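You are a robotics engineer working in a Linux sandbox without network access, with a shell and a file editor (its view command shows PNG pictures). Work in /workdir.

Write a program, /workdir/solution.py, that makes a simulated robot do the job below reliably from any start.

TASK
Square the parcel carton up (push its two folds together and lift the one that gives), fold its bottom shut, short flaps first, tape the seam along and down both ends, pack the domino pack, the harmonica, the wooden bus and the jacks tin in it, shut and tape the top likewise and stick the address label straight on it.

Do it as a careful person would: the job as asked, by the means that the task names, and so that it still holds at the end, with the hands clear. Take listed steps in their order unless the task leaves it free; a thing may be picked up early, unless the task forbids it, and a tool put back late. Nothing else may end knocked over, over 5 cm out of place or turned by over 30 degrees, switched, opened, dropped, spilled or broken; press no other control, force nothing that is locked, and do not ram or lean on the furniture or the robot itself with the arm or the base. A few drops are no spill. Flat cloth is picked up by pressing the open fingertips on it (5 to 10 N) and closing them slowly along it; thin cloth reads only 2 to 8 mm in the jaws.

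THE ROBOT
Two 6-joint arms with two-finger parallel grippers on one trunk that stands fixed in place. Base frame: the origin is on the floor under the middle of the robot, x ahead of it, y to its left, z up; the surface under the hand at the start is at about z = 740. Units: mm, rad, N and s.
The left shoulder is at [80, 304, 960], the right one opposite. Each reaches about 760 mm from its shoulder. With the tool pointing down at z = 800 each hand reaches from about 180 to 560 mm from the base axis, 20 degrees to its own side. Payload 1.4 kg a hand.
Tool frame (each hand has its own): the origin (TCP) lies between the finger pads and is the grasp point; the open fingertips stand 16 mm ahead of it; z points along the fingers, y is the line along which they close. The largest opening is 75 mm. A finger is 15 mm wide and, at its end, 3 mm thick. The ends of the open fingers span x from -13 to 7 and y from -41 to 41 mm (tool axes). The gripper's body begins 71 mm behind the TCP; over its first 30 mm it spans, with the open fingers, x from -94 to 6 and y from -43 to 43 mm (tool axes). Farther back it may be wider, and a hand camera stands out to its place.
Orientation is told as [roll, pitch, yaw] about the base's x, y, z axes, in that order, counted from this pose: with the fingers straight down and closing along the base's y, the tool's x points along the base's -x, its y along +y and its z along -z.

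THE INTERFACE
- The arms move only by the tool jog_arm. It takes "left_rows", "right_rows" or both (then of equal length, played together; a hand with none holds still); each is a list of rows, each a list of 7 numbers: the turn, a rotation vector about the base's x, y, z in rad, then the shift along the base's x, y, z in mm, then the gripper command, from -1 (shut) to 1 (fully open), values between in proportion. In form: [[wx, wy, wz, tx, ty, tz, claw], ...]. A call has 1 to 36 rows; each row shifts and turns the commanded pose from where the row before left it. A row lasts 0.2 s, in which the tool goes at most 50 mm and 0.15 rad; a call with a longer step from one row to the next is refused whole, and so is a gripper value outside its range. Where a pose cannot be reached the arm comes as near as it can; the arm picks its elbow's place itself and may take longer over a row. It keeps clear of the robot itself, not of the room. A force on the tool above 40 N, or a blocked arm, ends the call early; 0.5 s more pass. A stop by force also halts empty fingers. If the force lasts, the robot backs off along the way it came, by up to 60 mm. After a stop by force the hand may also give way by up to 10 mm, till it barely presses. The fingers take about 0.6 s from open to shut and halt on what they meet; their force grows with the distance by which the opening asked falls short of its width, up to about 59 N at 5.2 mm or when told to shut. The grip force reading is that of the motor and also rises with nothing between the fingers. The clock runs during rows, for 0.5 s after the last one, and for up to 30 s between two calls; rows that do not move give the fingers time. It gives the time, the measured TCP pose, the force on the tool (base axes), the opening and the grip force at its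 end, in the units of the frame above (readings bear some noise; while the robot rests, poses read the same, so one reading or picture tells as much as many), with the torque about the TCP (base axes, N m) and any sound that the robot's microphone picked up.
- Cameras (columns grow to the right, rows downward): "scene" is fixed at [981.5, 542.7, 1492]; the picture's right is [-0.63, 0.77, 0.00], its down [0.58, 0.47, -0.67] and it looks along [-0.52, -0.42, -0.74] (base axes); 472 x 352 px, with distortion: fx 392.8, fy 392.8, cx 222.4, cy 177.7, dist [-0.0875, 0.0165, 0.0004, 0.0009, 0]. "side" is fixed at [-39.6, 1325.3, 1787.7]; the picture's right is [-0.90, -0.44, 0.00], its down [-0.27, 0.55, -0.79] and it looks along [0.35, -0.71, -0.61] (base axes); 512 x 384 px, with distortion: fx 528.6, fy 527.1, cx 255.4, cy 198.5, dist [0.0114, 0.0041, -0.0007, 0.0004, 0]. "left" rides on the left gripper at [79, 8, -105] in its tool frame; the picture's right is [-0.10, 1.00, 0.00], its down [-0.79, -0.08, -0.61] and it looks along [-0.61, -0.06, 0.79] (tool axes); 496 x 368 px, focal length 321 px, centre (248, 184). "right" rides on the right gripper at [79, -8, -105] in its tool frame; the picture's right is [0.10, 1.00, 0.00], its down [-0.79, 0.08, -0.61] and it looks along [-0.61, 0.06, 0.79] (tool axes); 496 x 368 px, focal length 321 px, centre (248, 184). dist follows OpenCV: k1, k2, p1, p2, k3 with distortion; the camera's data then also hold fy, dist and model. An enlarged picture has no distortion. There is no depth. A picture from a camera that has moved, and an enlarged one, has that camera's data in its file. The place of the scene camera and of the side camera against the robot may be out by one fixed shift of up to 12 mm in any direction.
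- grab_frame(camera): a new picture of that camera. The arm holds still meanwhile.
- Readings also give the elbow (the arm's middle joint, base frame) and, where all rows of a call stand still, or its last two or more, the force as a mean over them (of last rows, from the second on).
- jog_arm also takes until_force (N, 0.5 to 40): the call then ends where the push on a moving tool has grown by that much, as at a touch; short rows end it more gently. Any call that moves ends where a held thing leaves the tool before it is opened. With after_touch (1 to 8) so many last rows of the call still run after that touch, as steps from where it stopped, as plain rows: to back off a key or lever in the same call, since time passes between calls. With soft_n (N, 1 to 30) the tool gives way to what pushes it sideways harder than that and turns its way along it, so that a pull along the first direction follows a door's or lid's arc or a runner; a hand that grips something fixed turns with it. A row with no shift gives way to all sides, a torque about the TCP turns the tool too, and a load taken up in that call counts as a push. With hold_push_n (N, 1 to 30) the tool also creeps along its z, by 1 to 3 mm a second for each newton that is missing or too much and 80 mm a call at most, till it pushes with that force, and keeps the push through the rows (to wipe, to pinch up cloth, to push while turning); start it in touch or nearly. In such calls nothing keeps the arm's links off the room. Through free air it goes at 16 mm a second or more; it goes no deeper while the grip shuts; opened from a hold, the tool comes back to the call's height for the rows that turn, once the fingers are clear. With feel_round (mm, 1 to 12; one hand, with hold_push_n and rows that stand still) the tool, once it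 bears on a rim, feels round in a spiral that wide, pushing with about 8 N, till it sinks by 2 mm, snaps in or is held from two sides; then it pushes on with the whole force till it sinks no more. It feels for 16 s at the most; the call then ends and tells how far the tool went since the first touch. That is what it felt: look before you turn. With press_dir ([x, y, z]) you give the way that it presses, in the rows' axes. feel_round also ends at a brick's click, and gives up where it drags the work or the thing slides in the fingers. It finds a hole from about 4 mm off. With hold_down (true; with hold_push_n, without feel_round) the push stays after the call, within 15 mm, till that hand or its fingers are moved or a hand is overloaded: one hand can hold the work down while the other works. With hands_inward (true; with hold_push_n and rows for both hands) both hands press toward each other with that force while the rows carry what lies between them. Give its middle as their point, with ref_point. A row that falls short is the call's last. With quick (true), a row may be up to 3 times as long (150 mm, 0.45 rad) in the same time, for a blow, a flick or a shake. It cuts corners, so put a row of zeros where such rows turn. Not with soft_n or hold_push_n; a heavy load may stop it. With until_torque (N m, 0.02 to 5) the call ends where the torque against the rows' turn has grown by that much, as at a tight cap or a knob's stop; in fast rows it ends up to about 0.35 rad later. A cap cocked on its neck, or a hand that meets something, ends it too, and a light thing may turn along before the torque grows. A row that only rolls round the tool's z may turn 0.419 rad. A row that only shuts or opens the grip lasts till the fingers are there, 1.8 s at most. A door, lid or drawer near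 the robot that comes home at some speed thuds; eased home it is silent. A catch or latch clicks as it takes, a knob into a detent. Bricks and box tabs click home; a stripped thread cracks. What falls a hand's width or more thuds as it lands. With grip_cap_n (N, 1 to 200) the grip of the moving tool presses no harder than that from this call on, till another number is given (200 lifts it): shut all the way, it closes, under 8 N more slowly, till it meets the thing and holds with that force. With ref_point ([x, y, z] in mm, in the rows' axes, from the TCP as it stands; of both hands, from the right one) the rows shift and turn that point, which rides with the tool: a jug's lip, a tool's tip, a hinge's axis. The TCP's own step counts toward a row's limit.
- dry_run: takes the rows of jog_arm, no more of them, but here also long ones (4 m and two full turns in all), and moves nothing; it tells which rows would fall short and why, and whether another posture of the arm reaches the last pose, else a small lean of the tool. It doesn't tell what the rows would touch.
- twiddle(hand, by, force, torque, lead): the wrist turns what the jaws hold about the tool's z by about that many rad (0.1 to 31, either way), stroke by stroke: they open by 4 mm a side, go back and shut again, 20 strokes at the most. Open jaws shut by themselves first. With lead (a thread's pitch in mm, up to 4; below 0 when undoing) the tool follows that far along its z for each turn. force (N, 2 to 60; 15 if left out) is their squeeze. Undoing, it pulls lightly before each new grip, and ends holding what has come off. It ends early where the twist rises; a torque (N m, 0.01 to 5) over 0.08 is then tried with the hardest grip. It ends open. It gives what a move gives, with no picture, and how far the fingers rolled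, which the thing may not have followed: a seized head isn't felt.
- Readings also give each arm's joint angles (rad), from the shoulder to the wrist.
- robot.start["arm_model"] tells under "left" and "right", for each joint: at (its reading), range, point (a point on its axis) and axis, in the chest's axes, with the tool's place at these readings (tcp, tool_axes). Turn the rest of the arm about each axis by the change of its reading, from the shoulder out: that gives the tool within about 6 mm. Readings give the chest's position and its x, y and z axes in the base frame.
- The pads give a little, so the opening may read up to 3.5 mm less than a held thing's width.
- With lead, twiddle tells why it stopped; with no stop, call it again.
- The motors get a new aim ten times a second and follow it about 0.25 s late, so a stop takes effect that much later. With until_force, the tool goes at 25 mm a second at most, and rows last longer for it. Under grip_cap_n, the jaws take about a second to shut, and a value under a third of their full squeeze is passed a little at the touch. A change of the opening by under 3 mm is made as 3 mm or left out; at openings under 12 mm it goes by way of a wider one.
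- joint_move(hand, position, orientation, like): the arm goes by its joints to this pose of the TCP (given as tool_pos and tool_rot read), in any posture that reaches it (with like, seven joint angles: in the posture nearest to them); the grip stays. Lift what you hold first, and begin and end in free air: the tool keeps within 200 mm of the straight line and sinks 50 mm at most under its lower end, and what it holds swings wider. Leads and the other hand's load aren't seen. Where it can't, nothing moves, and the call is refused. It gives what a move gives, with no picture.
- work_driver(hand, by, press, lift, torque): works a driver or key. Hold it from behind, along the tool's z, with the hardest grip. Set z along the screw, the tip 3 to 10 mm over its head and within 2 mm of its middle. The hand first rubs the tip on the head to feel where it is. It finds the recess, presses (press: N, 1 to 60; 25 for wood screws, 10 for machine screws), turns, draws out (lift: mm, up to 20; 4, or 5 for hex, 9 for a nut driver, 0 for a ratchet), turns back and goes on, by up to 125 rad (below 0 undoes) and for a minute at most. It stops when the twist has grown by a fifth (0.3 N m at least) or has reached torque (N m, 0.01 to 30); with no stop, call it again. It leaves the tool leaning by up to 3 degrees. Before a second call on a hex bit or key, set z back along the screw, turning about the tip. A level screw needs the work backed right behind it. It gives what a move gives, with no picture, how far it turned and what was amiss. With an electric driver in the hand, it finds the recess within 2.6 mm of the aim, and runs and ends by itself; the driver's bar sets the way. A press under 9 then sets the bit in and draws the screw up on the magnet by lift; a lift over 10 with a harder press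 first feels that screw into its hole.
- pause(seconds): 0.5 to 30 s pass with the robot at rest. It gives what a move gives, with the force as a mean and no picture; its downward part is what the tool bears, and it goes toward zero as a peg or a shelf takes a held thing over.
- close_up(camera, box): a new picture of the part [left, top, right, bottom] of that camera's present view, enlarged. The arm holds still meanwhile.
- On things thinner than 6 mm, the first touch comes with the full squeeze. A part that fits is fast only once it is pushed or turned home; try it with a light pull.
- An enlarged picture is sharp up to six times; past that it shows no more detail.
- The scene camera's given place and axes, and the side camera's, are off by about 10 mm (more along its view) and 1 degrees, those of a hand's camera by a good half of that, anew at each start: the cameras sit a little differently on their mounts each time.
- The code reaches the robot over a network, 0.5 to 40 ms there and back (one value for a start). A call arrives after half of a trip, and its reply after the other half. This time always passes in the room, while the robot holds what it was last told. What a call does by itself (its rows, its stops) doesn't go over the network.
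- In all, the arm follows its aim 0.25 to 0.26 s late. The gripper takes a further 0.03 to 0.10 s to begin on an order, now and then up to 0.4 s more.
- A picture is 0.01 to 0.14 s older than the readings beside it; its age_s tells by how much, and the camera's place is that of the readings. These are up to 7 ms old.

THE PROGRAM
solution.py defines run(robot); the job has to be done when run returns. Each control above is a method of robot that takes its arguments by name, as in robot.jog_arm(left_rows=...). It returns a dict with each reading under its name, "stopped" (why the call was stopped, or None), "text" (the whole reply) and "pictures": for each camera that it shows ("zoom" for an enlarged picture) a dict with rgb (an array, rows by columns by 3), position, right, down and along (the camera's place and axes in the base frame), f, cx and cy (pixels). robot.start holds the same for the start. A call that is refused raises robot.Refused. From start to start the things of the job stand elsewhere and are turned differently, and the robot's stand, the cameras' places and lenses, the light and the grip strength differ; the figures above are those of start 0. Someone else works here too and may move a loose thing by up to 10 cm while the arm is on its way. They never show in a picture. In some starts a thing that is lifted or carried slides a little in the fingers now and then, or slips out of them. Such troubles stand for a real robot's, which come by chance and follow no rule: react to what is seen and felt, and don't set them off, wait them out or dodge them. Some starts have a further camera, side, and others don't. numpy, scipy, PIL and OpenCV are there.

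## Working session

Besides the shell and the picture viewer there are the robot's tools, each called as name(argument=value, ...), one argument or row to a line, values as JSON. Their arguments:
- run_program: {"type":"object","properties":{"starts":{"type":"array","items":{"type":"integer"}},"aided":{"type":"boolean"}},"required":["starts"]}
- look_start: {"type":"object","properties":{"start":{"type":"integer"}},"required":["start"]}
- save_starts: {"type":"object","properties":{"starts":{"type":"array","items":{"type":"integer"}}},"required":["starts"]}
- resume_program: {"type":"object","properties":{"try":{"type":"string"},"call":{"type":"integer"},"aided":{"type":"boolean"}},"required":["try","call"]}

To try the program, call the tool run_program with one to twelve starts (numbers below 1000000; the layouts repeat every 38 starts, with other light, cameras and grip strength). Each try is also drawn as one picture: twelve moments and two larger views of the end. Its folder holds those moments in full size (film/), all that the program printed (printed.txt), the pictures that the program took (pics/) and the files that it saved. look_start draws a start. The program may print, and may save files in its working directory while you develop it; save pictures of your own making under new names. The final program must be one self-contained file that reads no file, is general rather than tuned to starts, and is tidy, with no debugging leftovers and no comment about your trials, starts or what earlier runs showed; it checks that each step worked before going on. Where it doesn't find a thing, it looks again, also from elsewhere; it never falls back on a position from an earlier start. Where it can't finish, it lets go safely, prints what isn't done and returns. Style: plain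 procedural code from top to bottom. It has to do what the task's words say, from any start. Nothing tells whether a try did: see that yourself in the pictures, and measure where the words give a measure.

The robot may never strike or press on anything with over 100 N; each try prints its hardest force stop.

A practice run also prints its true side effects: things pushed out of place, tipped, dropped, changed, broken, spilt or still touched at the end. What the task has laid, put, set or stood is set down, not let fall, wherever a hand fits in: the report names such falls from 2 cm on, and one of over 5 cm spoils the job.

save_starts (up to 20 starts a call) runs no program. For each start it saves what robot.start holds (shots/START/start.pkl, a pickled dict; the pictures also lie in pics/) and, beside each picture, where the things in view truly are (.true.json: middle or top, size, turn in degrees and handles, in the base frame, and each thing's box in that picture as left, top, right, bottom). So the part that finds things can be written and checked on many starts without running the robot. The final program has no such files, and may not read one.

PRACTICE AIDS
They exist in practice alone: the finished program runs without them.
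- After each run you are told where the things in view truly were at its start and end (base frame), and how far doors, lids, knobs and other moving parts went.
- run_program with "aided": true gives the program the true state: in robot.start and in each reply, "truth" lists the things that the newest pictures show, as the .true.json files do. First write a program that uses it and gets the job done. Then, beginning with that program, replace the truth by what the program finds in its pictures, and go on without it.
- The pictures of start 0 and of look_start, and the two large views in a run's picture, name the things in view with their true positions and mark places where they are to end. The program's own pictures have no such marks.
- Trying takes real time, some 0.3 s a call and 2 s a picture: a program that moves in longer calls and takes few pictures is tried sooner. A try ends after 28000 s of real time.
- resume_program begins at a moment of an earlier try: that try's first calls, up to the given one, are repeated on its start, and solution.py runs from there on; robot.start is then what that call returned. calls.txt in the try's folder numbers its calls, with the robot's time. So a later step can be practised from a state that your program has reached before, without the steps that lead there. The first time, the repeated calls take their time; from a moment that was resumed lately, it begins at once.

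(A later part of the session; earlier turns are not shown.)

```bash
cd /workdir; cat src/p2_camera.py src/p3_calib.py src/p4_things.py
```

```text
# ---------------------------------------------------------------- pictures

def place_camera(view, errors):
    """The view with its camera's true place and axes; errors[9:] is the shift and turn of its mount."""
    p, R = corrected(view["hand"], view["joints"], view["torques"], errors)
    offset, turned = view["mount"]
    return dict(view, tool=(p, R), eye=p + R @ (offset + errors[9:12]), axes=R @ rot(errors[12:15]) @ turned)


def project(view, points):
    """Pixel places and depths of points."""
    seen = (points - view["eye"]) @ view["axes"]
    return view["centre"] + view["focal"] * seen[..., :2] / np.maximum(seen[..., 2:], 1), seen[..., 2]


def sample(image, pixels, outside=0):
    flat = pixels.astype(np.float32).reshape(-1, pixels.shape[-2], 2)
    values = cv2.remap(image, flat, None, cv2.INTER_LINEAR, borderValue=(outside,) * 3)
    return values.reshape(pixels.shape[:-1] + image.shape[2:])


def rays_through(view, pixels):
    ones = np.ones(pixels.shape[:-1] + (1,))
    return np.concatenate([(pixels - view["centre"]) / view["focal"], ones], -1) @ view["axes"].T


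def unhidden(view):
    """1 where the picture shows the room, 0 where the robot is in the way."""
    p, R = view["tool"]
    own = view["own"][view["own"][:, 2] > -100]
    balls = np.vstack([np.column_stack([p + own[:, :3] @ R.T, own[:, 3] + 3]), view["other"] + vec(0, 0, 0, 14)])
    height, width = view["rgb"].shape[:2]
    rays = rays_through(view, np.dstack(np.meshgrid(np.arange(1.5, width, 4), np.arange(1.5, height, 4))))
    rays /= np.linalg.norm(rays, axis=2, keepdims=True)
    offsets = balls[:, :3] - view["eye"]
    free = (rays @ offsets.T < np.sqrt(np.abs((offsets ** 2).sum(1) - balls[:, 3] ** 2))).all(2)
    return cv2.resize(cv2.morphologyEx(free.astype(np.float32), cv2.MORPH_OPEN, np.ones((5, 5))), (width, height))


def make_view(hand, picture):
    p, R = read_pose(hand)
    q, other = joints_for(hand, p, R)[0], OTHER[hand]
    turned = axes(picture["right"], picture["down"], picture["along"])
    view = dict(hand=hand, joints=q, torques=weight_torques(hand, q), rgb=picture["rgb"].astype(np.float32),
                focal=picture["f"], centre=vec(picture["cx"], picture["cy"]) - 0.5,
                mount=(R.T @ (picture["position"] - p), R.T @ turned), own=hand_balls(hand, jaw_width(hand)),
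                other=arm_balls(other, present_joints(other), tool_balls(other)))
    view = place_camera(view, state["errors"][hand])
    return dict(view, free=unhidden(view))


def snapshot(hand):
    return make_view(hand, command("grab_frame", camera=hand)["pictures"][hand])


def vantage(hand, target, distance, toward, steep, others=()):
    """Joint angles from which the hand's camera sees the target, about so far off and in about that direction."""
    offset, turned = state["mount"][hand]
    sight = unit(turned @ vec(0, -0.3, 1))
    across = unit(Y - sight * sight[1])
    in_tool, here, options = axes(sight, across, cross(sight, across)), present_joints(hand), []
    for aside in np.arange(-1.6, 1.61, 0.4):
        for slope in np.clip(steep + vec(-0.4, -0.2, 0, 0.2), 0.3, 1.5):
            facing = rot(Z * (toward + aside)) @ rot(Y * slope)
            for roll in np.arange(-2, 2.1, 0.5):
                R = facing @ rot(X * roll) @ in_tool.T
                for scale in (0.8, 1, 1.2):
                    q, margin = motor_joints(hand, (target - facing[:, 0] * distance * scale - R @ offset, R))
                    cost = (aside * np.cos(slope)) ** 2 + 2 * (slope - steep) ** 2 + 3 * (scale - 1) ** 2
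                    if margin > 0.12:
                        options.append((cost + 0.02 * norm(q - here) ** 2, *q))
    boxes, tool = obstacles(), tool_balls(hand)
    for option in sorted(options):
        balls = arm_balls(hand, vec(*option[1:]), tool)
        if clearance(balls, boxes) > 25 and all(balls_gap(balls, other) > 70 for other in others):
            return vec(*option[1:])
    raise RuntimeError(f"the {hand} camera cannot be aimed at {target.round()}")


def look(targets, distance, toward=1.2, steep=0.95):
    """Views of the hands' targets; each hand looks inward by `toward` from straight ahead."""
    goals, taken = {}, [arm_balls(hand, present_joints(hand), tool_balls(hand)) for hand in HANDS if hand not in targets]
    for hand, target in targets.items():
        state["opening"][hand] = state["opening"][hand] if len(state["load"][hand]) else FULL_OPENING
        goals[hand] = vantage(hand, target, distance, -SIDE[hand] * toward, steep, taken)
        taken.append(arm_balls(hand, goals[hand], tool_balls(hand)))
    travel_joints(goals)
    return [snapshot(hand) for hand in targets]


def ground_grid(x_range, y_range, z, cell):
    xs, ys = np.meshgrid(np.arange(*x_range, cell), np.arange(*y_range, cell), indexing="ij")
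    return np.stack([xs, ys, np.full(xs.shape, z)], -1).astype(float)


def evidence(views, images, points):
    """Sum over the views of their images at the points, and how many views see each point."""
    total, count = 0, 0
    for view, image in zip(views, images):
        pixels, depth = project(view, points)
        seen = sample(view["free"], pixels) * (depth > 30)
        total, count = total + seen * sample(image, pixels), count + seen
    return total, count


def first_hits(view, pixels, boxes):
    """For each pixel the number of the stacked box that it shows, -1 for none."""
    middles, Rs, halves = boxes
    start, way = (view["eye"] - middles)[:, None] @ Rs, rays_through(view, pixels)[None] @ Rs + 1e-12
    one, two = (-halves[:, None] - start) / way, (halves[:, None] - start) / way
    enter, leave = np.minimum(one, two).max(2), np.maximum(one, two).min(2)
    enter = np.where((enter < leave) & (enter > 0), enter, np.inf)
    return np.where(np.isinf(enter.min(0)), -1, enter.argmin(0))


def edge_marks(solid, spacing):
    """Marks along all edges of a solid: box number, place in that box's half sizes, and the edge's axis."""
    marks = []
    for number, (_, _, half) in enumerate(solid):
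        for axis in range(3):
            count = int(2 * half[axis] / spacing + 0.4)
            for along in (np.arange(count) + 0.5) / max(count, 1) * 2 - 1:
                marks += [(number, *np.roll([along, a, b], axis), axis) for a in (-1, 1) for b in (-1, 1)]
    marks = np.array(marks)
    return marks[:, 0].astype(int), marks[:, 1:4], marks[:, 4].astype(int)


def mark_points(boxes, numbers, places):
    middles, Rs, halves = boxes
    return middles[numbers] + (Rs[numbers] @ (places * halves[numbers])[..., None])[..., 0]


def outline(view, solid, others, marks):
    """The marks on a solid's outline: box numbers, places, pixels, outward normals and the box of `others` behind."""
    numbers, places, axis = marks
    boxes = stack(solid + others)
    points = mark_points(boxes, numbers, places)
    pixels, depth = project(view, points)
    along = project(view, points + boxes[1][numbers, :, axis])[0] - pixels
    normals = along[:, ::-1] * vec(1, -1) / (np.linalg.norm(along, axis=1)[:, None] + 1e-9)
    keep = (depth > 30) & (sample(view["free"], pixels) > 0.9)
    numbers, places, pixels, normals = numbers[keep], places[keep], pixels[keep], normals[keep]
    one, two = (first_hits(view, pixels + s * 0.3 * normals, boxes) for s in (-1, 1))
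    swap = two == numbers
    inner, outer = np.where(swap, two, one), np.where(swap, one, two)
    keep = (inner == numbers) & ((outer < 0) | (outer >= len(solid)))
    normals = np.where(swap[:, None], -normals, normals)
    return [part[keep] for part in (numbers, places, pixels, normals, np.maximum(outer - len(solid), -1))]


def find_edges(view, signal, pixels, normals, reach):
    """Along each normal, where the signal drops from above to below zero: the pixel, and whether there is one."""
    if not len(pixels):
        return pixels, np.zeros(0, bool)
    steps = np.arange(-reach - 4, reach + 4.1, 0.5)
    line = pixels[:, None] + steps[None, :, None] * normals[:, None]
    sideways = (normals[:, ::-1] * vec(1, -1))[:, None]
    profile = sum(sample(signal, line + k * sideways) for k in (-1.5, 0, 1.5)) / 3
    sums, at, rows = np.cumsum(profile, 1), np.arange(8, len(steps) - 8), np.arange(len(pixels))
    contrast = np.minimum(sums[:, at - 1] - sums[:, at - 7], sums[:, at] - sums[:, at + 6]) / 6
    drop = profile[:, at - 2] - profile[:, at + 2]
    free = sample(view["free"], line)
    usable = (contrast > 0.1) & (free[:, at - 6] > 0.9) & (free[:, at + 6] > 0.9)
    worth = np.where(usable, drop * (1 - 0.4 * np.abs(steps[at]) / reach), 0)
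    best = np.clip(worth.argmax(1), 1, len(at) - 2)
    before, peak, after = (drop[rows, best + k] for k in (-1, 0, 1))
    fine = np.clip(0.25 * (before - after) / np.minimum(before - 2 * peak + after, -1e-6), -0.5, 0.5)
    return pixels + (steps[at][best] + fine)[:, None] * normals, worth[rows, best] > 0.2


def warmth(view):
    """About 1 on card and -1 on the green board."""
    red, green = view["rgb"][..., 0], view["rgb"][..., 1]
    return 8 * (red - green) / (red + green + 20)


# ---------------------------------------------------------------- calibration

BOARD_TOP, BOARD_HALF = 749, vec(180, 460, 4.5)
CARD = 3.5
LONG, SHORT = 220, 150                  # the carton's inner sizes
LONG_WALL, SHORT_WALL, FLAP = 91, 82, 76
SURVEY = ((0.42, 0.14, 1.93, 0.72, 1.45, -1.83), (-0.29, 0.37, 1.57, 1.34, 1.2, -1.6),
          (0.67, -0.15, 2.16, 0.6, 1.63, -0.78), (0.7, 0.15, 2.03, 1.06, 2.45, -0.62),
          (-0.35, 0.1, 1.6, 1.35, 1.57, 0.0), (0.49, 0.33, 1.66, 1.3, 2.05, 0.78),
          (-0.1, 0.0, 2.37, 0.72, 0.46, 1.35), (-0.77, -0.07, 2.53, 0.88, 0.35, 1.65),
          (0.1, -0.1, 1.6, 1.4, 1.57, 0.3))
ERROR_SPREAD = vec(0.004, 0.004, 0.004, 0.045, 0.02, 0.05, 9, 9, 9, 6, 6, 6, 0.008, 0.008, 0.008)
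CARD_GLOW = 0.7                         # pixels by which blur spreads the brighter side of an edge
FINGERTIPS = vec([6, -39, 16], [6, 39, 16])


def board_solid(x, y, yaw):
    return [(vec(x, y, BOARD_TOP - BOARD_HALF[2]), rot(Z * yaw), BOARD_HALF)]


def flat_solid(x, y, yaw):
    """The carton as it lies folded flat: four walls in two layers, each with its two flaps."""
    Q, solid = rot(Z * yaw), []
    for side, z, slope, length, wall in ((75, 4, 0, LONG, LONG_WALL), (-110, 6.3, -0.035, SHORT, SHORT_WALL),
                                         (-75, 11, 0, LONG, LONG_WALL), (110, 8.3, -0.035, SHORT, SHORT_WALL)):
        middle, R = vec(x, y, BOARD_TOP) + Q @ vec(0, side, z), Q @ rot(X * slope)
        solid.append((middle, R, vec(wall, length, CARD) / 2))
        solid += [(middle + Q @ X * s * (wall + FLAP) / 2, R, vec(FLAP, length - 6, CARD) / 2) for s in (-1, 1)]
    return solid


def fingertip_pixels(views):
    """The open fingers' tips: the upper ends of the two wedges that stay dark in all pictures."""
    steady = np.percentile([view["rgb"].max(2) for view in views], 70, axis=0).astype(np.float32)
    p, R = views[0]["tool"]
    tips = []
    for u, v in project(views[0], p + FINGERTIPS @ R.T)[0].astype(int):
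        patch = cv2.resize(steady[v - 50:v + 70, u - 60:u + 60], None, fx=4, fy=4)
        dark = patch < (np.percentile(patch[320:], 8) + np.median(patch[:160])) / 2
        _, labels, stats, _ = cv2.connectedComponentsWithStats(dark.astype(np.uint8))
        rows, columns = np.nonzero(labels == 1 + stats[1:, cv2.CC_STAT_AREA].argmax())
        tips.append((vec(columns[rows < rows.min() + 10].mean(), rows.min() - 0.5) + 0.5) / 4 - 0.5 + (u - 60, v - 50))
    return np.array(tips)


def fingertip_misfit(view, tips):
    p, R = view["tool"]
    return 4 * (project(view, p + FINGERTIPS @ R.T)[0] - tips).ravel()


def best_rectangle(image, grid, half, rim, yaws):
    """Place and yaw of the rectangle that has the most of the image inside it and the least round it."""
    cell = grid[0, 1, 1] - grid[0, 0, 1]
    span = int((norm(half) + rim) / cell)
    offsets = np.stack(np.mgrid[-span:span + 1, -span:span + 1], -1) * cell
    results = []
    for yaw in yaws:
        beyond = (np.abs(offsets @ rot(Z * yaw)[:2, :2]) - half).max(-1)
        fit = cv2.filter2D(image, -1, np.sign(-beyond) * (beyond < rim), borderType=cv2.BORDER_CONSTANT)
        results.append((fit.max(), *grid.reshape(-1, 3)[fit.argmax(), :2], yaw))
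    return vec(*max(results)[1:])


def rough_layout(views):
    """Board and flat carton, to a few centimetres, from a map of what is green."""
    grid = ground_grid((60, 860), (-760, 760), BOARD_TOP, 6)
    total, count = evidence(views, [np.clip(3.3 - 3 * np.abs(warmth(view) + 1.3), -1, 1) for view in views], grid)
    green = total / (count + 0.5)
    board = best_rectangle(green + 0.5 * count / (count + 0.5), grid, BOARD_HALF[:2], 50, np.arange(-0.12, 0.13, 0.03))
    on_board = (np.abs((grid[..., :2] - board[:2]) @ rot(Z * board[2])[:2, :2]) < BOARD_HALF[:2] - 15).all(-1)
    return board, best_rectangle(-green * on_board, grid, vec(121, 185), 35, np.arange(-0.8, 0.81, 0.05))


def calibrate(views):
    """Fit the errors of both arms and cameras, the board and the flat carton to the edges in the views."""
    tips, start = {}, []
    for hand in HANDS:
        own = [view for view in views if view["hand"] == hand]
        tips[hand] = fingertip_pixels(own)
        start.append(least_squares(lambda e: fingertip_misfit(place_camera(own[0], e), tips[hand]),
                                   np.zeros(15), 0, ERROR_SPREAD, 1e3))

    def placed(x):
        return [place_camera(view, x[:15] if view["hand"] == "left" else x[15:30]) for view in views]

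    views = [dict(view, free=unhidden(view), warmth=warmth(view)) for view in placed(np.concatenate(start))]
    x = prior = np.concatenate([*start, *rough_layout(views)])
    spread = np.concatenate([ERROR_SPREAD, ERROR_SPREAD, (100, 100, 0.2) * 2])
    marks = edge_marks(flat_solid(0, 0, 0) + board_solid(0, 0, 0), 12)

    def misfit(x):
        boxes, cameras = stack(flat_solid(*x[33:]) + board_solid(*x[30:33])), placed(x)
        edges = [((project(view, mark_points(boxes, numbers, places))[0] - pixels) * normals).sum(1)
                 for view, (numbers, places, pixels, normals) in zip(cameras, found)]
        own = {view["hand"]: view for view in cameras}
        return np.concatenate([fingertip_misfit(own[hand], tips[hand]) for hand in HANDS] + edges)

    for reach in (45, 35, 25, 15, 8, 5):
        flat, board, found = flat_solid(*x[33:]), board_solid(*x[30:33]), []
        for view in placed(x):
            card = outline(view, flat, board, [part[marks[0] < 12] for part in marks])
            rim = outline(view, board, flat, [part[marks[0] == 12] * k for part, k in zip(marks, (0, 1, 1))])
            card, rim = [part[card[4] == 0] for part in card], [part[rim[4] < 0] for part in rim]
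            numbers, places, pixels, normals = map(np.concatenate, zip(card, (rim[0] + 12, rim[1], rim[2], -rim[3])))
            pixels, good = find_edges(view, view["warmth"], pixels, normals, reach)
            found.append((numbers[good], places[good], (pixels - CARD_GLOW * normals)[good], normals[good]))
        x = least_squares(misfit, x, prior, spread, reach / 5, 3)
    state["errors"] = {"left": x[:15], "right": x[15:30]}
    for view in placed(x):
        p, R = view["tool"]
        state["mount"][view["hand"]] = R.T @ (view["eye"] - p), R.T @ view["axes"]
    return placed(x), x[30:33], x[33:], np.abs(misfit(x))


# ---------------------------------------------------------------- finding things

# Ranges of log(red / green), log(blue / green) and log brightness, counted from the carton's colour.
COLOURS = {"card": ((-0.06, 0.15), (-0.2, 0.06), (-9, 0.3)), "board": ((-0.8, -0.33), (0.08, 0.42), (-9, 9)),
           "wood": ((-0.2, -0.04), (0.03, 0.22), (-0.3, 9)), "blue": ((-9, -0.35), (0.55, 9), (-9, 9)),
           "red": ((0.2, 9), (0.0, 9), (-9, 9)), "yellow": ((-0.35, 0.08), (-9, -0.12), (-9, 9)),
           "orange": ((0.0, 9), (-9, -0.12), (-9, 9)), "steel": ((-0.3, -0.12), (0.19, 0.5), (-1.5, 9)),
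           "white": ((-0.34, -0.12), (0.24, 0.55), (0.0, 9)), "black": ((-0.36, -0.1), (0.27, 0.7), (-9, -0.5))}
ITEMS = {"domino pack": (vec(90, 46, 28), "blue"), "jacks tin": (vec(52, 52, 28), "red"),
         "wooden bus": (vec(80, 32, 30), "yellow"), "harmonica": (vec(102, 28, 20), "steel")}
FEEDER, LABEL = vec(118, 120, 75), vec(100, 76, 0.4)
ROLL, ROLLER, ROLLER_RADIUS, GUN_HALF_WIDTH = vec(38, 11, 0), vec(142, -51, 0), 11.5, 29
CORNERS = vec(*[(i, j, k) for i in (-1, 1) for j in (-1, 1) for k in (-1, 1)])


def silhouette(view, solid):
    """1 where the picture would show the solid."""
    middles, Rs, halves = stack(solid)
    pixels, depths = project(view, middles[:, None] + (CORNERS * halves[:, None]) @ Rs.transpose(0, 2, 1))
    mask = np.zeros(view["free"].shape, np.uint8)
    for corners in (pixels[depths.min(1) > 15] * 16).astype(np.int32):
        cv2.fillConvexPoly(mask, cv2.convexHull(corners), 1, cv2.LINE_8, 4)
    return mask


def log_colours(view):
    red, green, blue = np.log(cv2.GaussianBlur(view["rgb"], (3, 3), 0.6) + 6).transpose(2, 0, 1)
    return np.dstack([red - green, blue - green, green])


def learn_colours(views, flat, board):
    """Each camera's colour of card, and how strongly it tells the board from that."""
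    for hand in HANDS:
        on_card, on_board = [], []
        for view in (view for view in views if view["hand"] == hand):
            colours, free, card = log_colours(view), view["free"] > 0.9, silhouette(view, flat) > 0
            on_card.append(colours[free & card])
            on_board.append(colours[free & ~card & (silhouette(view, board) > 0) & (warmth(view) < 0)])
        card = np.median(np.vstack(on_card), 0)
        strength = norm((np.median(np.vstack(on_board), 0) - card)[:2]) / 0.55
        state["colour"][hand] = card, vec(strength, strength, 1)


def coloured(view, names):
    """From 0 to 1, how well each pixel has one of these colours."""
    if "tints" not in view:
        card, strength = state["colour"][view["hand"]]
        view["tints"] = ((log_colours(view) - card) / strength).astype(np.float32)
    fits = []
    for name in names:
        low, high = np.array(COLOURS[name], np.float32).T
        fits.append(np.minimum(view["tints"] - low, high - view["tints"]).min(2))
    return np.clip(np.max(fits, 0) / 0.05 + 0.5, 0, 1)


def signal(view, own, around=("board", "wood"), hidden_by=()):
    """1 on a thing's own colours, -1 on those round it, 0 where the picture does not tell."""
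    image = (coloured(view, own) - coloured(view, around)) * view["free"]
    covering = [box for name in hidden_by for box in state["solids"].get(name, [])]
    return image * (1 - cv2.dilate(silhouette(view, covering), np.ones((5, 5)))) if covering else image


def fit_shape(views, signals, shape, guess, spread, rounds=16):
    """The figures for which shape(figures) covers most of the signals, and the signals' mean on it."""
    def covered(figures, images):
        solid = shape(figures)
        masks = [silhouette(view, solid) for view in views]
        return sum(cv2.mean(image, mask)[0] * cv2.countNonZero(mask) for image, mask in zip(images, masks))

    chance, size = np.random.default_rng(0), len(guess)
    middle, scatter, best = np.zeros(size), np.eye(size), np.zeros(size)
    for _ in range(rounds):
        trials = np.vstack([best, chance.multivariate_normal(middle, scatter, 8 * size + 16)])
        worth = [covered(guess + trial * spread, signals) - 3 * trial @ trial for trial in trials]
        elite = trials[np.argsort(worth)[::-1][:len(trials) // 5]]
        scatter = 0.35 * scatter + 0.65 * (elite - middle).T @ (elite - middle) / len(elite)
        middle, best = elite.mean(0), elite[0]
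    figures = guess + middle * spread
    return figures, covered(figures, signals) / (covered(figures, [view["free"] for view in views]) + 300)


def search_map(views, signals, z, half, near=None):
    """The best place and yaw, on or just off the board, for a level rectangle at height z."""
    x, y, _ = state["board"]
    grid = ground_grid((x - 290, x + 260), (y - 560, y + 560), z, 4)
    if near is not None:
        grid = ground_grid((near[0] - 190, near[0] + 190), (near[1] - 190, near[1] + 190), z, 4)
    total, count = evidence(views, signals, grid)
    inside = (np.abs(grid[..., :2] - (x, y)) < BOARD_HALF[:2] + 50).all(-1)
    return best_rectangle((total / (count + 0.7) + 0.25) * inside - 0.25, grid, half, 8, np.arange(0, np.pi, 0.15))


def item_solid(name, x, y, yaw, z=None):
    half = ITEMS[name][0] / 2
    middle = vec(x, y, BOARD_TOP + half[2] if z is None else z)
    return drum(middle, np.eye(3), half[0], half[2]) if name == "jacks tin" else [(middle, rot(Z * yaw), half)]


def gun_solid(middle, R, nose=True):
    """The tape gun: x runs from the handle to the roller, z along the roller."""
    solid = [(middle + R @ vec(x, -17.5, 0), R, vec(21.5, 11.5, 16)) for x in (-131.5, -88.5, -45.5)]
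    solid += drum(middle + R @ ROLL, R, 54, 25)
    if nose:
        solid += [(middle + R @ vec(112, -36, 0), R @ rot(Z * -0.5), vec(42, 18, GUN_HALF_WIDTH)),
                  (middle + R @ ROLL, R, vec(22, 22, GUN_HALF_WIDTH))]
    return solid


def lying_gun(x, y, yaw, nose=True):
    return gun_solid(vec(x, y, BOARD_TOP + GUN_HALF_WIDTH), rot(Z * yaw), nose)


def feeder_solid(x, y, yaw):
    return [(vec(x, y, BOARD_TOP + FEEDER[2] / 2), rot(Z * yaw), FEEDER / 2)]


def label_solid(x, y, yaw, z=BOARD_TOP + FEEDER[2]):
    return [(vec(x, y, z), rot(Z * yaw), LABEL / 2)]


def see_item(name, views, near=None):
    size, colour = ITEMS[name]
    signals = [signal(view, [colour], hidden_by=[other for other in ("gun", "feeder", "label")]) for view in views]
    guess = search_map(views, signals, BOARD_TOP + size[2], size[:2] / 2, near)
    return fit_shape(views, signals, lambda f: item_solid(name, *f), guess, vec(5, 5, 0.12))


def see_gun(views):
    signals = [signal(view, ["red", "orange"]) for view in views]
    hub = search_map(views, [signal(view, ["orange"], ["board"]) + 0.6 * signal(view, ["red"], ["wood"]) for view in views],
                     BOARD_TOP + 54, vec(47, 47))
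    yaws = np.arange(-np.pi, np.pi, 0.04)
    handles = vec(*hub[:2], BOARD_TOP + 45) + np.array([[rot(Z * yaw) @ vec(x, -28, 0) for x in range(-185, -70, 8)]
                                                        for yaw in yaws])
    total, count = evidence(views, [signal(view, ["red"]) for view in views], handles)
    yaw = yaws[(total / (count + 0.7)).sum(1).argmax()]
    guess = vec(*(hub[:2] - (rot(Z * yaw) @ ROLL)[:2]), yaw)
    return fit_shape(views, signals, lambda f: lying_gun(*f, nose=False), guess, vec(6, 6, 0.06))


def see_label(views):
    signals = [signal(view, ["white"], ["board", "wood", "black"]) for view in views]
    guess = search_map(views, signals, BOARD_TOP + FEEDER[2], LABEL[:2] / 2)
    figures, quality = fit_shape(views, signals, lambda f: label_solid(*f), guess, vec(4, 4, 0.08))
    return vec(*figures[:2], wrap(figures[2], np.pi)), quality
```

```bash
cd /workdir; cat src/p5_carton.py src/p6_tape.py
```

```text
# ---------------------------------------------------------------- the carton
# A carton is told by its stance and eight figures: x, y, yaw, the angle between its walls, and the
# folds of the two short and the two long flaps at the end that is worked on.

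SQUARE = np.pi / 2
HALF_LONG, HALF_SHORT = (LONG + CARD) / 2, (SHORT + CARD) / 2
HINGE_RISE = (SHORT_WALL / 2, SHORT_WALL / 2, LONG_WALL / 2, LONG_WALL / 2)


def carton_frame(stance, figures):
    """The carton's middle, its long way, the way across, and the way to the end that is worked on."""
    x, y, yaw, shear = figures[:4]
    along = heading(yaw)
    if stance == "lying":
        return vec(x, y, BOARD_TOP + CARD / 2 + HALF_SHORT * np.sin(shear)), along, Z, cross(Z, along)
    height = LONG_WALL / 2 + (FLAP if stance == "on flaps" else CARD / 2)
    return vec(x, y, BOARD_TOP + height), along, cross(along, Z), Z


def walls(stance, figures):
    """Middle and outward direction of the two short and the two long walls."""
    middle, along, across, _ = carton_frame(stance, figures)
    sine, cosine = np.sin(figures[3]), np.cos(figures[3])
    return ([(middle + s * HALF_LONG * along, s * (along * sine + across * cosine)) for s in (1, -1)]
            + [(middle + s * HALF_SHORT * (across * sine - along * cosine), s * across) for s in (1, -1)])


def carton_solid(stance, figures):
    up, solid = carton_frame(stance, figures)[3], []
    other_end = SQUARE if stance == "on bottom" else 0
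    for (middle, out), rise, length, fold in zip(walls(stance, figures), HINGE_RISE, (SHORT, SHORT, LONG, LONG), figures[4:]):
        edge = cross(up, out)
        solid.append((middle, axes(out, edge, up), vec(CARD / 2, length / 2 + CARD / 2, rise)))
        for way, angle in ((up, fold), (-up, other_end)):
            flap, face = way * np.cos(angle) - out * np.sin(angle), out * np.cos(angle) + way * np.sin(angle)
            solid.append((middle + way * rise + flap * FLAP / 2, axes(face, edge, flap), vec(CARD, length - 6, FLAP) / 2))
    return solid


def expect_carton(stance=None, place=None, yaw=None, shear=None, short=None, long=None):
    """Note what a step should have made of the carton."""
    figures = state["carton"][1].copy()
    for part, value in ((slice(0, 2), place), (2, yaw), (3, shear), (slice(4, 6), short), (slice(6, 8), long)):
        if value is not None:
            figures[part] = value
    state["carton"] = stance or state["carton"][0], figures
    state["solids"]["carton"] = carton_solid(*state["carton"])


def card_signals(views):
    return [signal(view, ["card"], ["board", "wood", "white", "black", "steel"], ["gun"]) for view in views]


def see_carton(shear=0.02, short=0.02, long=0.02):
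    """Measure the carton; the arguments tell how unsure its angles are. It is sought further if it has moved."""
    stance, figures = state["carton"]
    views = []
    for toward, doubt in ((1.2, 1), (0.6, 4), (1.7, 6)):
        middle = carton_frame(stance, figures)[0]
        views += look({hand: middle + Z * 15 for hand in HANDS}, 400, toward)
        signals, spread = card_signals(views), vec(12, 12, 0.08, shear, short, short, long, long)
        rough = fit_shape(views, signals, lambda f: carton_solid(stance, [*f, *figures[3:]]), figures[:3], 2 * doubt * spread[:3], 10)[0]
        found, quality = fit_shape(views, signals, lambda f: carton_solid(stance, f), vec(*rough, *figures[3:]),
                                   spread * vec(0.5, 0.5, 0.5, 1, 1, 1, 1, 1), 22)
        report("carton", views, found, quality)
        if quality > 0.45:
            state["carton"] = stance, found
            expect_carton()
            return found
    raise RuntimeError("the carton is not where or how it should be")


def hinges(kind):
    """Each hand's short or long flap of the standing carton: its hinge's middle, the way out, and its number."""
    numbers = (0, 1) if kind == "short" else (2, 3)
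    sides = walls(*state["carton"])
    chosen = {hand: max(numbers, key=lambda k: SIDE[hand] * sides[k][1][1]) for hand in HANDS}
    return {hand: (sides[k][0] + Z * HINGE_RISE[k], sides[k][1], k) for hand, k in chosen.items()}


def flap_face(hinge, fold):
    """The outward direction of a flap's outer face."""
    return hinge[1] * np.cos(fold) + Z * np.sin(fold)


def on_flap(hinge, fold, radius, gap):
    return hinge[0] + flap_face(hinge, fold + SQUARE) * radius + flap_face(hinge, fold) * gap


def leaning_in(hand, out, lean):
    """Turns a tool that points down so that it leans against a face that looks along `out`."""
    return rot(Z * (azimuth(SIDE[hand] * out) - SQUARE)) @ rot(X * -SIDE[hand] * lean)


def pointing(toward, tilt):
    """Fingers tilted from straight down toward an azimuth."""
    return rot(Z * toward) @ rot(Y * -tilt) @ DOWN


def both(pose_of, *steps):
    return {hand: [pose_of(hand, *step) for step in steps] for hand in HANDS}


def park(*hands):
    travel_joints({hand: vec(-0.3, -0.05, 1.55, 1.3, SQUARE, 0) for hand in hands})


def work_place(kind):
    """Where the standing carton is put so that the hands reach it and it stays clear of gun and feeder."""
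    x, y, _ = state["board"]
    if kind == "across":
        return vec(max(420, x - 92), np.clip(0, y - 70, y + 70))
    if kind == "packing":
        return vec(max(400, x - 110), np.clip(0, y - 110, y + 110))
    return vec(max(405, x - 110), max(-95, y - 130))


def press_down(goals, force, at=TIP):
    """Bring fingertips down on a surface at about these poses; returns by how much it lay higher."""
    move({hand: [pose, pushing(hand, pose, -force * Z, at)] for hand, pose in goals.items()}, 4, wait=1)
    return {hand: (tool_pose(hand)[0] + tool_pose(hand)[1] @ at - p - R @ at)[2] for hand, (p, R) in goals.items()}


def raised(pose, by):
    return pose[0] + Z * by, pose[1]


def see_flat():
    """Measure the flat carton."""
    flat, views = state["flat"], []
    for toward, doubt in ((1.0, 1), (0.4, 4)):
        views += look({hand: vec(*flat[:2], BOARD_TOP) + Y * 60 * SIDE[hand] for hand in HANDS}, 360, toward, 1.2)
        signals = card_signals(views)
        found = fit_shape(views, signals, lambda f: flat_solid(*f), flat, vec(25, 25, 0.1) * doubt, 10)[0]
        found, quality = fit_shape(views, signals, lambda f: flat_solid(*f), found, vec(4, 4, 0.02), 10)
        report("flat", views, found, quality)
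        if quality > 0.7:
            state["flat"], state["solids"]["carton"] = found, flat_solid(*found)
            return found
    raise RuntimeError("the flat carton is not to be seen")


def slide_flat(goal):
    """Slide the flat carton to the goal (x, y, yaw) under two fingertips."""
    start = state["flat"]

    def pose(hand, share, force=0, height=0):
        x, y, yaw = start + (goal - start) * share
        spot = vec(x, y, BOARD_TOP + 11 + height) + rot(Z * yaw) @ vec(-10, 120 * SIDE[hand], 0)
        return pushing(hand, within_reach(hand, placing(spot, pointing(-0.4 * SIDE[hand], 0.15))), -force * Z)

    travel({hand: pose(hand, 0, height=45) for hand in HANDS}, opening=0)
    move(both(pose, (0,), (0, 6)), 6, wait=1)
    held = {hand: tip_place(hand) - pose(hand, 0)[0] for hand in HANDS}
    move(both(pose, *[(share, 6) for share in (0.25, 0.5, 0.75, 1)]), 10)
    for _ in range(2):
        lags = {hand: level(pose(hand, 1)[0] + held[hand] - tip_place(hand)) for hand in HANDS}
        play({hand: [(state["aim"][hand][0] + lags[hand], state["aim"][hand][1], 0)] for hand in HANDS}, 8, 0.12)
    here = {hand: tool_pose(hand) for hand in HANDS}
    move({hand: [raised(here[hand], 3), raised(here[hand], 50)] for hand in HANDS}, 15)
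    state["flat"], state["solids"]["carton"] = goal, flat_solid(*goal)


def lift_fold():
    """Hold the lower layer down by its free rim, and raise the fold that gives well past upright."""
    x, y, yaw = state["flat"]
    origin, Q, rim = vec(x, y, BOARD_TOP), rot(Z * yaw), -LONG_WALL / 2 - FLAP
    finger, radius = vec(0, -FULL_OPENING / 2, 16), 147

    def pin(forward, height):
        return placing(origin + Q @ vec(rim + forward, 65, height), Q @ rot(Y * -0.65) @ rot(Z * -SQUARE) @ DOWN)

    def shovel(inward, height, angle=0.0):
        lean, pitch = 0.7 + 0.3 * min(angle / 0.35, 1), np.interp(angle, (1.4, 1.75), (-0.45, 0.15))
        return placing(origin + Q @ vec(rim + 35, inward - 185, height), Q @ rot(X * lean) @ rot(Y * pitch) @ DOWN, finger)

    def lifting(angle):
        r = radius - 17 * min(angle, 0.7) - np.interp(angle, (1.2, 1.6), (0, 5))
        force = Q @ (1.5 * (angle < 1.5) * vec(0, np.cos(angle), -np.sin(angle)) + vec(0, np.sin(angle), np.cos(angle)))
        return pushing("right", shovel(14 + radius - r * np.cos(angle), 1.5 + r * np.sin(angle), angle), force, finger)

    state["opening"].update(left=0, right=FULL_OPENING)
    travel({"left": pin(-12, 35), "right": shovel(-8, 35)})
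    pin_floor = press_down({"left": pin(-12, 0)}, 4)["left"]
    shovel_floor = press_down({"right": shovel(-8, 0)}, 3, finger)["right"]
    settle({"left": pin(-12, pin_floor + 6.5)}, 6)
    move({"left": [pin(8, pin_floor + 6.5), pin(8, pin_floor + 2)]}, 5)
    move({"left": [pushing("left", tool_pose("left"), Q @ vec(3, 0, -15))]}, 10)
    move({"right": [shovel(-8, shovel_floor + 1), shovel(14, shovel_floor + 1)]}, 5)
    sweep = [lifting(angle) for angle in np.radians([*range(10, 121, 10), 124])]
    move({"right": sweep}, 12)
    command("pause", seconds=8)
    move({"right": sweep[-2:5:-1]}, 12)
    shift("right", Q @ vec(0, -50, 10), 15)
    p, R = tool_pose("left")
    move({"left": [(p + Q @ vec(-5, 0, 15), R), (p + Q @ vec(-35, 0, 50), R)]}, 15)
    middle = origin + Q @ vec(0, 75 - HALF_SHORT * np.cos(1.25), 0)
    state["carton"] = "lying", vec(*middle[:2], yaw + SQUARE, 1.25, 0, 0, 0, 0)
    expect_carton()


def stand_up():
    """Take the lying tube by its upper long flap and stand it on its other end."""
    stance, figures = state["carton"]
    shear, yaw, goal, last_yaw = figures[3], figures[2] - SQUARE, work_place("across"), -0.25
    hinge = walls(stance, figures)[2][0] - heading(yaw) * LONG_WALL / 2

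    def holding(hinge, yaw, slope, free):
        frame = rot(Z * yaw) @ rot(Y * slope)
        fingers = vec(np.cos(0.7), np.sin(0.7), 0)
        return hinge - frame @ vec(free, 10, 0), frame @ axes(cross(-Z, fingers), -Z, fingers)

    def tipped(angle, lift):
        tall, deep = SHORT + CARD, LONG_WALL + FLAP
        out = tall * np.sin(angle) - deep * np.cos(angle) - HALF_SHORT
        height = (tall * np.sin(shear) + CARD / 2) * np.cos(angle) + deep * np.sin(angle) + lift
        return holding(vec(*goal, BOARD_TOP) + rot(Z * last_yaw) @ vec(out, -HALF_SHORT * np.cos(shear), height),
                       last_yaw, min(angle + 0.15, SQUARE), 60)

    p, R = holding(hinge, yaw, 0.6, 52)
    ahead, left = heading(yaw), heading(yaw + SQUARE)
    p = vec(*p[:2], hinge[2] + 6) - 6 * ahead
    travel({"right": (p - 50 * ahead - 40 * left + 50 * Z, R)}, opening=56)
    move({"right": [(p - 35 * ahead - 20 * left, R), (p, R)]}, 25)
    move({"right": [(p + Z * 5, R, 37), (p + Z * 15, R, 19), (p + Z * 35, R, 0), (p + Z * 60, R),
                    (p + Z * 90 - 10 * ahead, R)]}, wait=1, grip_cap_n=200)
    if jaw_width("right") > 1:
        move({"right": [tipped(*step) for step in ((0.75, 15), (0.95, 12), (1.15, 2), (1.3, -1), (1.45, -3), (1.57, -5))]},
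             25, 0.1, wait=1)
        expect_carton("on flaps", goal, last_yaw + SQUARE)
    grip(["right"], 45)
    p, R = tool_pose("right")
    move({"right": [within_reach("right", (p - 55 * R[:, 2], R))]})


def true_up(beyond, back):
    """Hold the standing tube by its short flaps, shear it beyond square so that its creases set, and bring it back."""
    stance, (x, y, yaw, shear) = state["carton"][0], state["carton"][1][:4]
    yaw, goal = wrap(yaw - SQUARE, np.pi) + SQUARE, work_place("across")
    rim = carton_frame(*state["carton"])[0][2] + SHORT_WALL / 2 + FLAP

    def pose(hand, place, yaw, shear, height):
        spot = vec(*place, rim + height) + SIDE[hand] * HALF_LONG * heading(yaw)
        return within_reach(hand, (spot, pointing(yaw + shear - np.pi, 0.55)), 0.03)

    travel({hand: pose(hand, (x, y), yaw, shear, 40) for hand in HANDS}, opening=45)
    move(both(pose, ((x, y), yaw, shear, -15)), 20)
    grip(HANDS, 0, 5, grip_cap_n=200)
    if min(map(jaw_width, HANDS)) > 1:
        move(both(pose, *[(goal, 1.36 - 0.3 * (a - SQUARE), a, -13) for a in np.linspace(SQUARE, beyond, 4)]), 15, 0.08)
        command("pause", seconds=8)
        move(both(pose, *[(goal, SQUARE - 0.55 * (a - SQUARE), a, -14) for a in np.linspace(beyond, back, 4)]), 15, 0.08)
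        expect_carton(stance, goal, SQUARE, SQUARE)
    grip(HANDS, 45, 5)
    move({hand: [within_reach(hand, raised(tool_pose(hand), 55))] for hand in HANDS})


def turn_carton(goal, last_yaw):
    """Slide and turn the standing carton, held by an upright long flap with the right hand."""
    middle, yaw = carton_frame(*state["carton"])[0], wrap(state["carton"][1][2] - 0.8, np.pi) + 0.8

    def pose(share, back=0, lift=0):
        along = heading(yaw + (last_yaw - yaw) * share)
        spot = middle + vec(*(goal - middle[:2]) * share, LONG_WALL / 2 + 60 + lift) + HALF_SHORT * cross(along, Z)
        fingers = along * np.sin(0.7) - Z * np.cos(0.7)
        return within_reach("right", (spot - back * fingers, axes(cross(cross(Z, along), fingers), cross(Z, along), fingers)), 0.03)

    travel({"right": pose(0, 60, 15)}, opening=42)
    move({"right": [pose(0)]}, 25)
    grip(["right"], 0, grip_cap_n=200)
    if jaw_width("right") > 1:
        move({"right": [pose(share, lift=1) for share in np.linspace(0, 1, 6)]}, 20, 0.1)
        expect_carton(place=goal, yaw=last_yaw)
    grip(["right"], 42)
    p, R = tool_pose("right")
    move({"right": [within_reach("right", (p - 60 * R[:, 2], R))]})


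def fold_short_flaps(farthest):
    """Fold both short flaps at once, so far past flat that they spring back no higher than flat."""
    hinge = hinges("short")

    def pose(hand, degrees, force=0, radius=52, gap=0):
        fold, face = np.radians(degrees), flap_face(hinge[hand], np.radians(degrees))
        lean = np.interp(degrees, (0, 45, 90, 120, 150), (1.05, 0.9, 0.72, 0.6, 0.42))
        R = (rot(face * -SIDE[hand] * 0.3 * max(0, 1 - degrees / 60)) @ leaning_in(hand, hinge[hand][1], lean)
             @ rot(Z * -SIDE[hand] * SQUARE) @ DOWN)
        at = vec(np.interp(degrees, (55, 85), (-5, 6)), 0, 16)
        touching = placing(on_flap(hinge[hand], fold, radius, gap + CARD / 2), R, at)
        return within_reach(hand, touching) if gap else pushing(hand, touching, -force * face, at)

    travel({hand: pose(hand, 0, gap=30) for hand in HANDS}, opening=48)
    move(both(pose, *[(a, min(a / 4, 5)) for a in (5, *range(15, farthest - 5, 15), farthest)]), 10)
    command("pause", seconds=6)
    move(both(pose, (135,), (120,), (100,), (80,), (60,), (10, 0, 95, 20)), 15)
    expect_carton(short=SQUARE)


def fold_long_flap(hand):
    """Crease one long flap while the other hand braces the opposite wall."""
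    hinge, other = hinges("long"), OTHER[hand]

    def pose(hand, degrees, radius, gap, lean):
        R = leaning_in(hand, hinge[hand][1], lean) @ rot(Y * -0.24) @ DOWN
        return placing(on_flap(hinge[hand], np.radians(degrees), radius, gap + 2.5), R)

    def folding(degrees, gap=0):
        lean = np.interp(degrees, (0, 20, 45, 90), (1.35, 1.25, 0.9, 0.55))
        return pose(hand, degrees, np.interp(degrees, (10, 50), (46, 52)), gap, lean)

    def bracing(gap):
        return pose(other, 0, -9, gap, 1.25)

    travel({hand: folding(0, 25), other: bracing(25)}, opening=0)
    move({hand: [folding(0, 3)], other: [bracing(-3)]}, 10)
    move({hand: [folding(a, -3) for a in (10, 20, 35, 50, 70, 85, 97)]}, 10)
    command("pause", seconds=6)
    move({hand: [folding(70), folding(45), folding(20, 25)], other: [bracing(gap) for gap in (10, 25, 25)]}, 15)
    state["carton"][1][4 + hinge[hand][2]] = 0.9
    expect_carton()


def turn_over():
    """Lift the carton between two fingertips near one lower end, so that it swings round, and tip it on its bottom."""
    middle, along = carton_frame(*state["carton"])[:2]
    near, goal = -along * np.sign(along[0]), work_place("taping")
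    grasp, reach = middle + 30 * near - 58 * Z, vec(HALF_LONG + CARD / 2 + 30, LONG_WALL / 2 + CARD / 2 + 58)
    edge = vec(*goal, BOARD_TOP) + near * (HALF_LONG + CARD / 2)

    def pose(hand, point, gap=0, force=0):
        out = SIDE[hand] * cross(near, Z)
        R = leaning_in(hand, out, 0.78) @ rot(Y * -0.24) @ DOWN
        return pushing(hand, placing(point + out * (HALF_SHORT + CARD + gap), R), -force * out)

    def above_edge(angle, lift):
        return edge + (norm(reach) + lift) * (Z * np.cos(angle) - near * np.sin(angle))

    travel({hand: pose(hand, grasp + Z * 20, 30) for hand in HANDS}, opening=0)
    move(both(pose, (grasp, 20), (grasp, 3)), 15)
    move(both(pose, (grasp, 0, 5)), 4, wait=2)
    last = above_edge(np.arctan2(*reach), -2)
    for point in (vec(*grasp[:2], BOARD_TOP + norm(reach) + 15), above_edge(0.15, 15)):
        move(both(pose, (point, 0, 5)), 10, wait=3)
    move(both(pose, *[(above_edge(angle, -2), 0, 5) for angle in (0.2, 0.45, 0.7)], (last, 0, 5)), 8, wait=1)
    move(both(pose, (last,)), 5)
    move(both(pose, (last, 30)), 15)
    expect_carton("on bottom", goal, short=0, long=0)


# ---------------------------------------------------------------- taping

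GUN_GRASP = vec(-48, -17.5, -4), pointing(0, 0.5)       # the tool's pose in the gun's frame
FINGER_EDGE = vec(6, 0, 16)


def as_balls(solid, pose):
    """A solid that is held, as balls in the frame of the tool's pose."""
    balls = []
    for middle, R, half in solid:
        radius = max(half.min(), 6)
        spots = [np.linspace(-1, 1, 1 + int(1.2 * h / radius - 0.5)) * max(h - radius, 0) for h in half]
        balls += [(*(middle + R @ spot - pose[0]) @ pose[1], 1.1 * radius)
                  for spot in np.stack(np.meshgrid(*spots), -1).reshape(-1, 3)]
    return np.array(balls)


def gun_grasp(x, y, yaw):
    return vec(x, y, BOARD_TOP + GUN_HALF_WIDTH) + rot(Z * yaw) @ GUN_GRASP[0], rot(Z * yaw) @ GUN_GRASP[1]


def find_gun():
    """Measure the tape gun where it lies."""
    views = []
    for toward, distance in ((0, 330), (0.8, 400), (-0.8, 400)):
        views += look({"right": vec(*state["gun"][:2], BOARD_TOP)}, distance, toward, 1.3)
        found, quality = see_gun(views)
        report("gun", views, found, quality)
        if quality > 0.5:
            state["gun"], state["solids"]["gun"] = found, lying_gun(*found)
            return found
    raise RuntimeError("the tape gun is not to be seen")


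def take_gun():
    for _ in range(3):
        grasp = gun_grasp(*find_gun())
        travel({"right": raised(grasp, 65)}, opening=55)
        move({"right": [grasp]}, 20)
        grip(["right"], 0, 5, grip_cap_n=200)
        if 17 < jaw_width("right") < 27:
            state["load"]["right"] = as_balls(state["solids"].pop("gun"), grasp)
            state["in hand"] = GUN_GRASP[1].T @ -GUN_GRASP[0], GUN_GRASP[1].T
            move({"right": [raised(grasp, 80)]}, 20)
            return
        grip(["right"], 55)
        move({"right": [raised(grasp, 80)]})
    raise RuntimeError("the tape gun cannot be taken")


def measure_gun_in_hand():
    """Where the gun sits in the fingers, from the hand's own camera."""
    view = snapshot("right")
    (p, R), (middle, turned) = view["tool"], state["in hand"]

    def held(f):
        return rot(f[3:]) @ middle + f[:3], rot(f[3:]) @ turned

    found, quality = fit_shape([view], [signal(view, ["red", "orange"], ["board", "wood", "white", "card"])],
                               lambda f: gun_solid(p + R @ held(f)[0], R @ held(f)[1], nose=False),
                               np.zeros(6), vec(2, 0.5, 2, 0.01, 0.06, 0.01))
    state["in hand"] = held(found)
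    report("held gun", [view], found, quality)


def put_gun_back():
    x, y, yaw = state["gun home"]
    middle, turned = state["in hand"]
    R = rot(Z * yaw) @ turned.T
    pose = vec(x, y, BOARD_TOP + GUN_HALF_WIDTH) - R @ middle, R
    travel({"right": raised(pose, 50)}, speed=30)
    settle({"right": raised(pose, 15)})
    move({"right": [raised(pose, -4)]}, 5, wait=1)
    grip(["right"], 55)
    state["load"]["right"], state["gun"], state["solids"]["gun"] = np.zeros((0, 4)), state["gun home"], lying_gun(x, y, yaw)
    move({"right": [raised(pose, 75)]})


def tape_seam():
    """Hold the long flaps down, and lay one strip up the far end, along the seam and down the near end."""
    middle, along = carton_frame(*state["carton"])[:2]
    near, top = -along * np.sign(along[0]), middle + Z * (LONG_WALL + CARD) / 2
    across, wall = cross(Z, near), HALF_LONG + CARD / 2 + ROLLER_RADIUS

    def holding(ahead, aside, inward, height=0, force=0):
        R = pointing(azimuth(-near) - inward, 0.75)
        return pushing("left", placing(top + near * ahead + across * aside + Z * height, R, FINGER_EDGE), -force * Z, FINGER_EDGE)

    def rolling(ahead, height, slant, forward=0, down=0):
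        handle = near * np.sin(slant) + Z * np.cos(slant)
        gun_middle, turned = state["in hand"]
        at = gun_middle + turned @ ROLLER
        pose = placing(top + near * ahead + Z * height, axes(-handle, cross(handle, across), across) @ turned.T, at)
        return pushing("right", pose, near * forward - Z * down, at)

    def roll(*steps, speed=6):
        move({"right": [rolling(*step) for step in steps]}, speed, 0.06, wait=1)
        report("roller", [], (top, near), 0)

    travel({"left": holding(72, 0, 0.6, 85)}, opening=FULL_OPENING)
    move({"left": [holding(72, 0, 0.6)]}, 15)
    move({"left": [holding(72, 0, 0.6, force=16)]}, 5, wait=2)
    expect_carton(long=SQUARE)
    take_gun()
    travel({"right": rolling(-150, 70, 0.6)}, speed=30)
    measure_gun_in_hand()
    move({"right": [rolling(-wall - 15, 25, 0.45)]}, 20)
    settle({"right": rolling(-wall - 15, -42, 0.25)})
    measure_gun_in_hand()
    settle({"right": rolling(-wall - 10, -42, 0.25)})
    state["heard"] = ""
    roll((-wall, -42, 0.25, 6), speed=4)
    roll((-wall, -25, 0.3, 5), (-wall, -8, 0.35, 2), (-wall, 0, 0.38, 1.5))
    roll((4 - wall, 8, 0.5, 1, 1), (13 - wall, ROLLER_RADIUS, 0.6, 0, 5), (-75, ROLLER_RADIUS, 0.65, 0, 7))
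    move({"left": [holding(72, 0, 0.6, 5), holding(72, 0, 0.6, 22)]}, 10)
    move({"left": [holding(60, -50, 0.9, 25), holding(30, -56, 1.2, 25), holding(-20, -56, 1.4, 25), holding(-20, -56, 1.4)]},
         20, opening=0)
    move({"left": [holding(-20, -56, 1.4, force=16)]}, 5, wait=1)
    roll((-30, ROLLER_RADIUS, 0.65, 0, 7), (50, ROLLER_RADIUS, 0.7, 0, 7), (100, ROLLER_RADIUS, 0.9, 0, 5))
    roll((wall - 13, ROLLER_RADIUS, 0.9, 1, 3), (wall - 1, 5, 0.92, 1), (wall, -12, 0.92, -2, 1), (wall, -30, 0.92, -4, 1),
         (wall, -44, 0.92, -4, 1))
    roll((wall, -44, 0.62, -4, 1))
    roll((wall, -44, 0.7), (wall + 25, -35, 0.8), (wall + 15, 50, 0.8), speed=10)
    move({"left": [raised(tool_pose("left"), 10), raised(tool_pose("left"), 50)]}, 20)
    park("left")
    put_gun_back()
```

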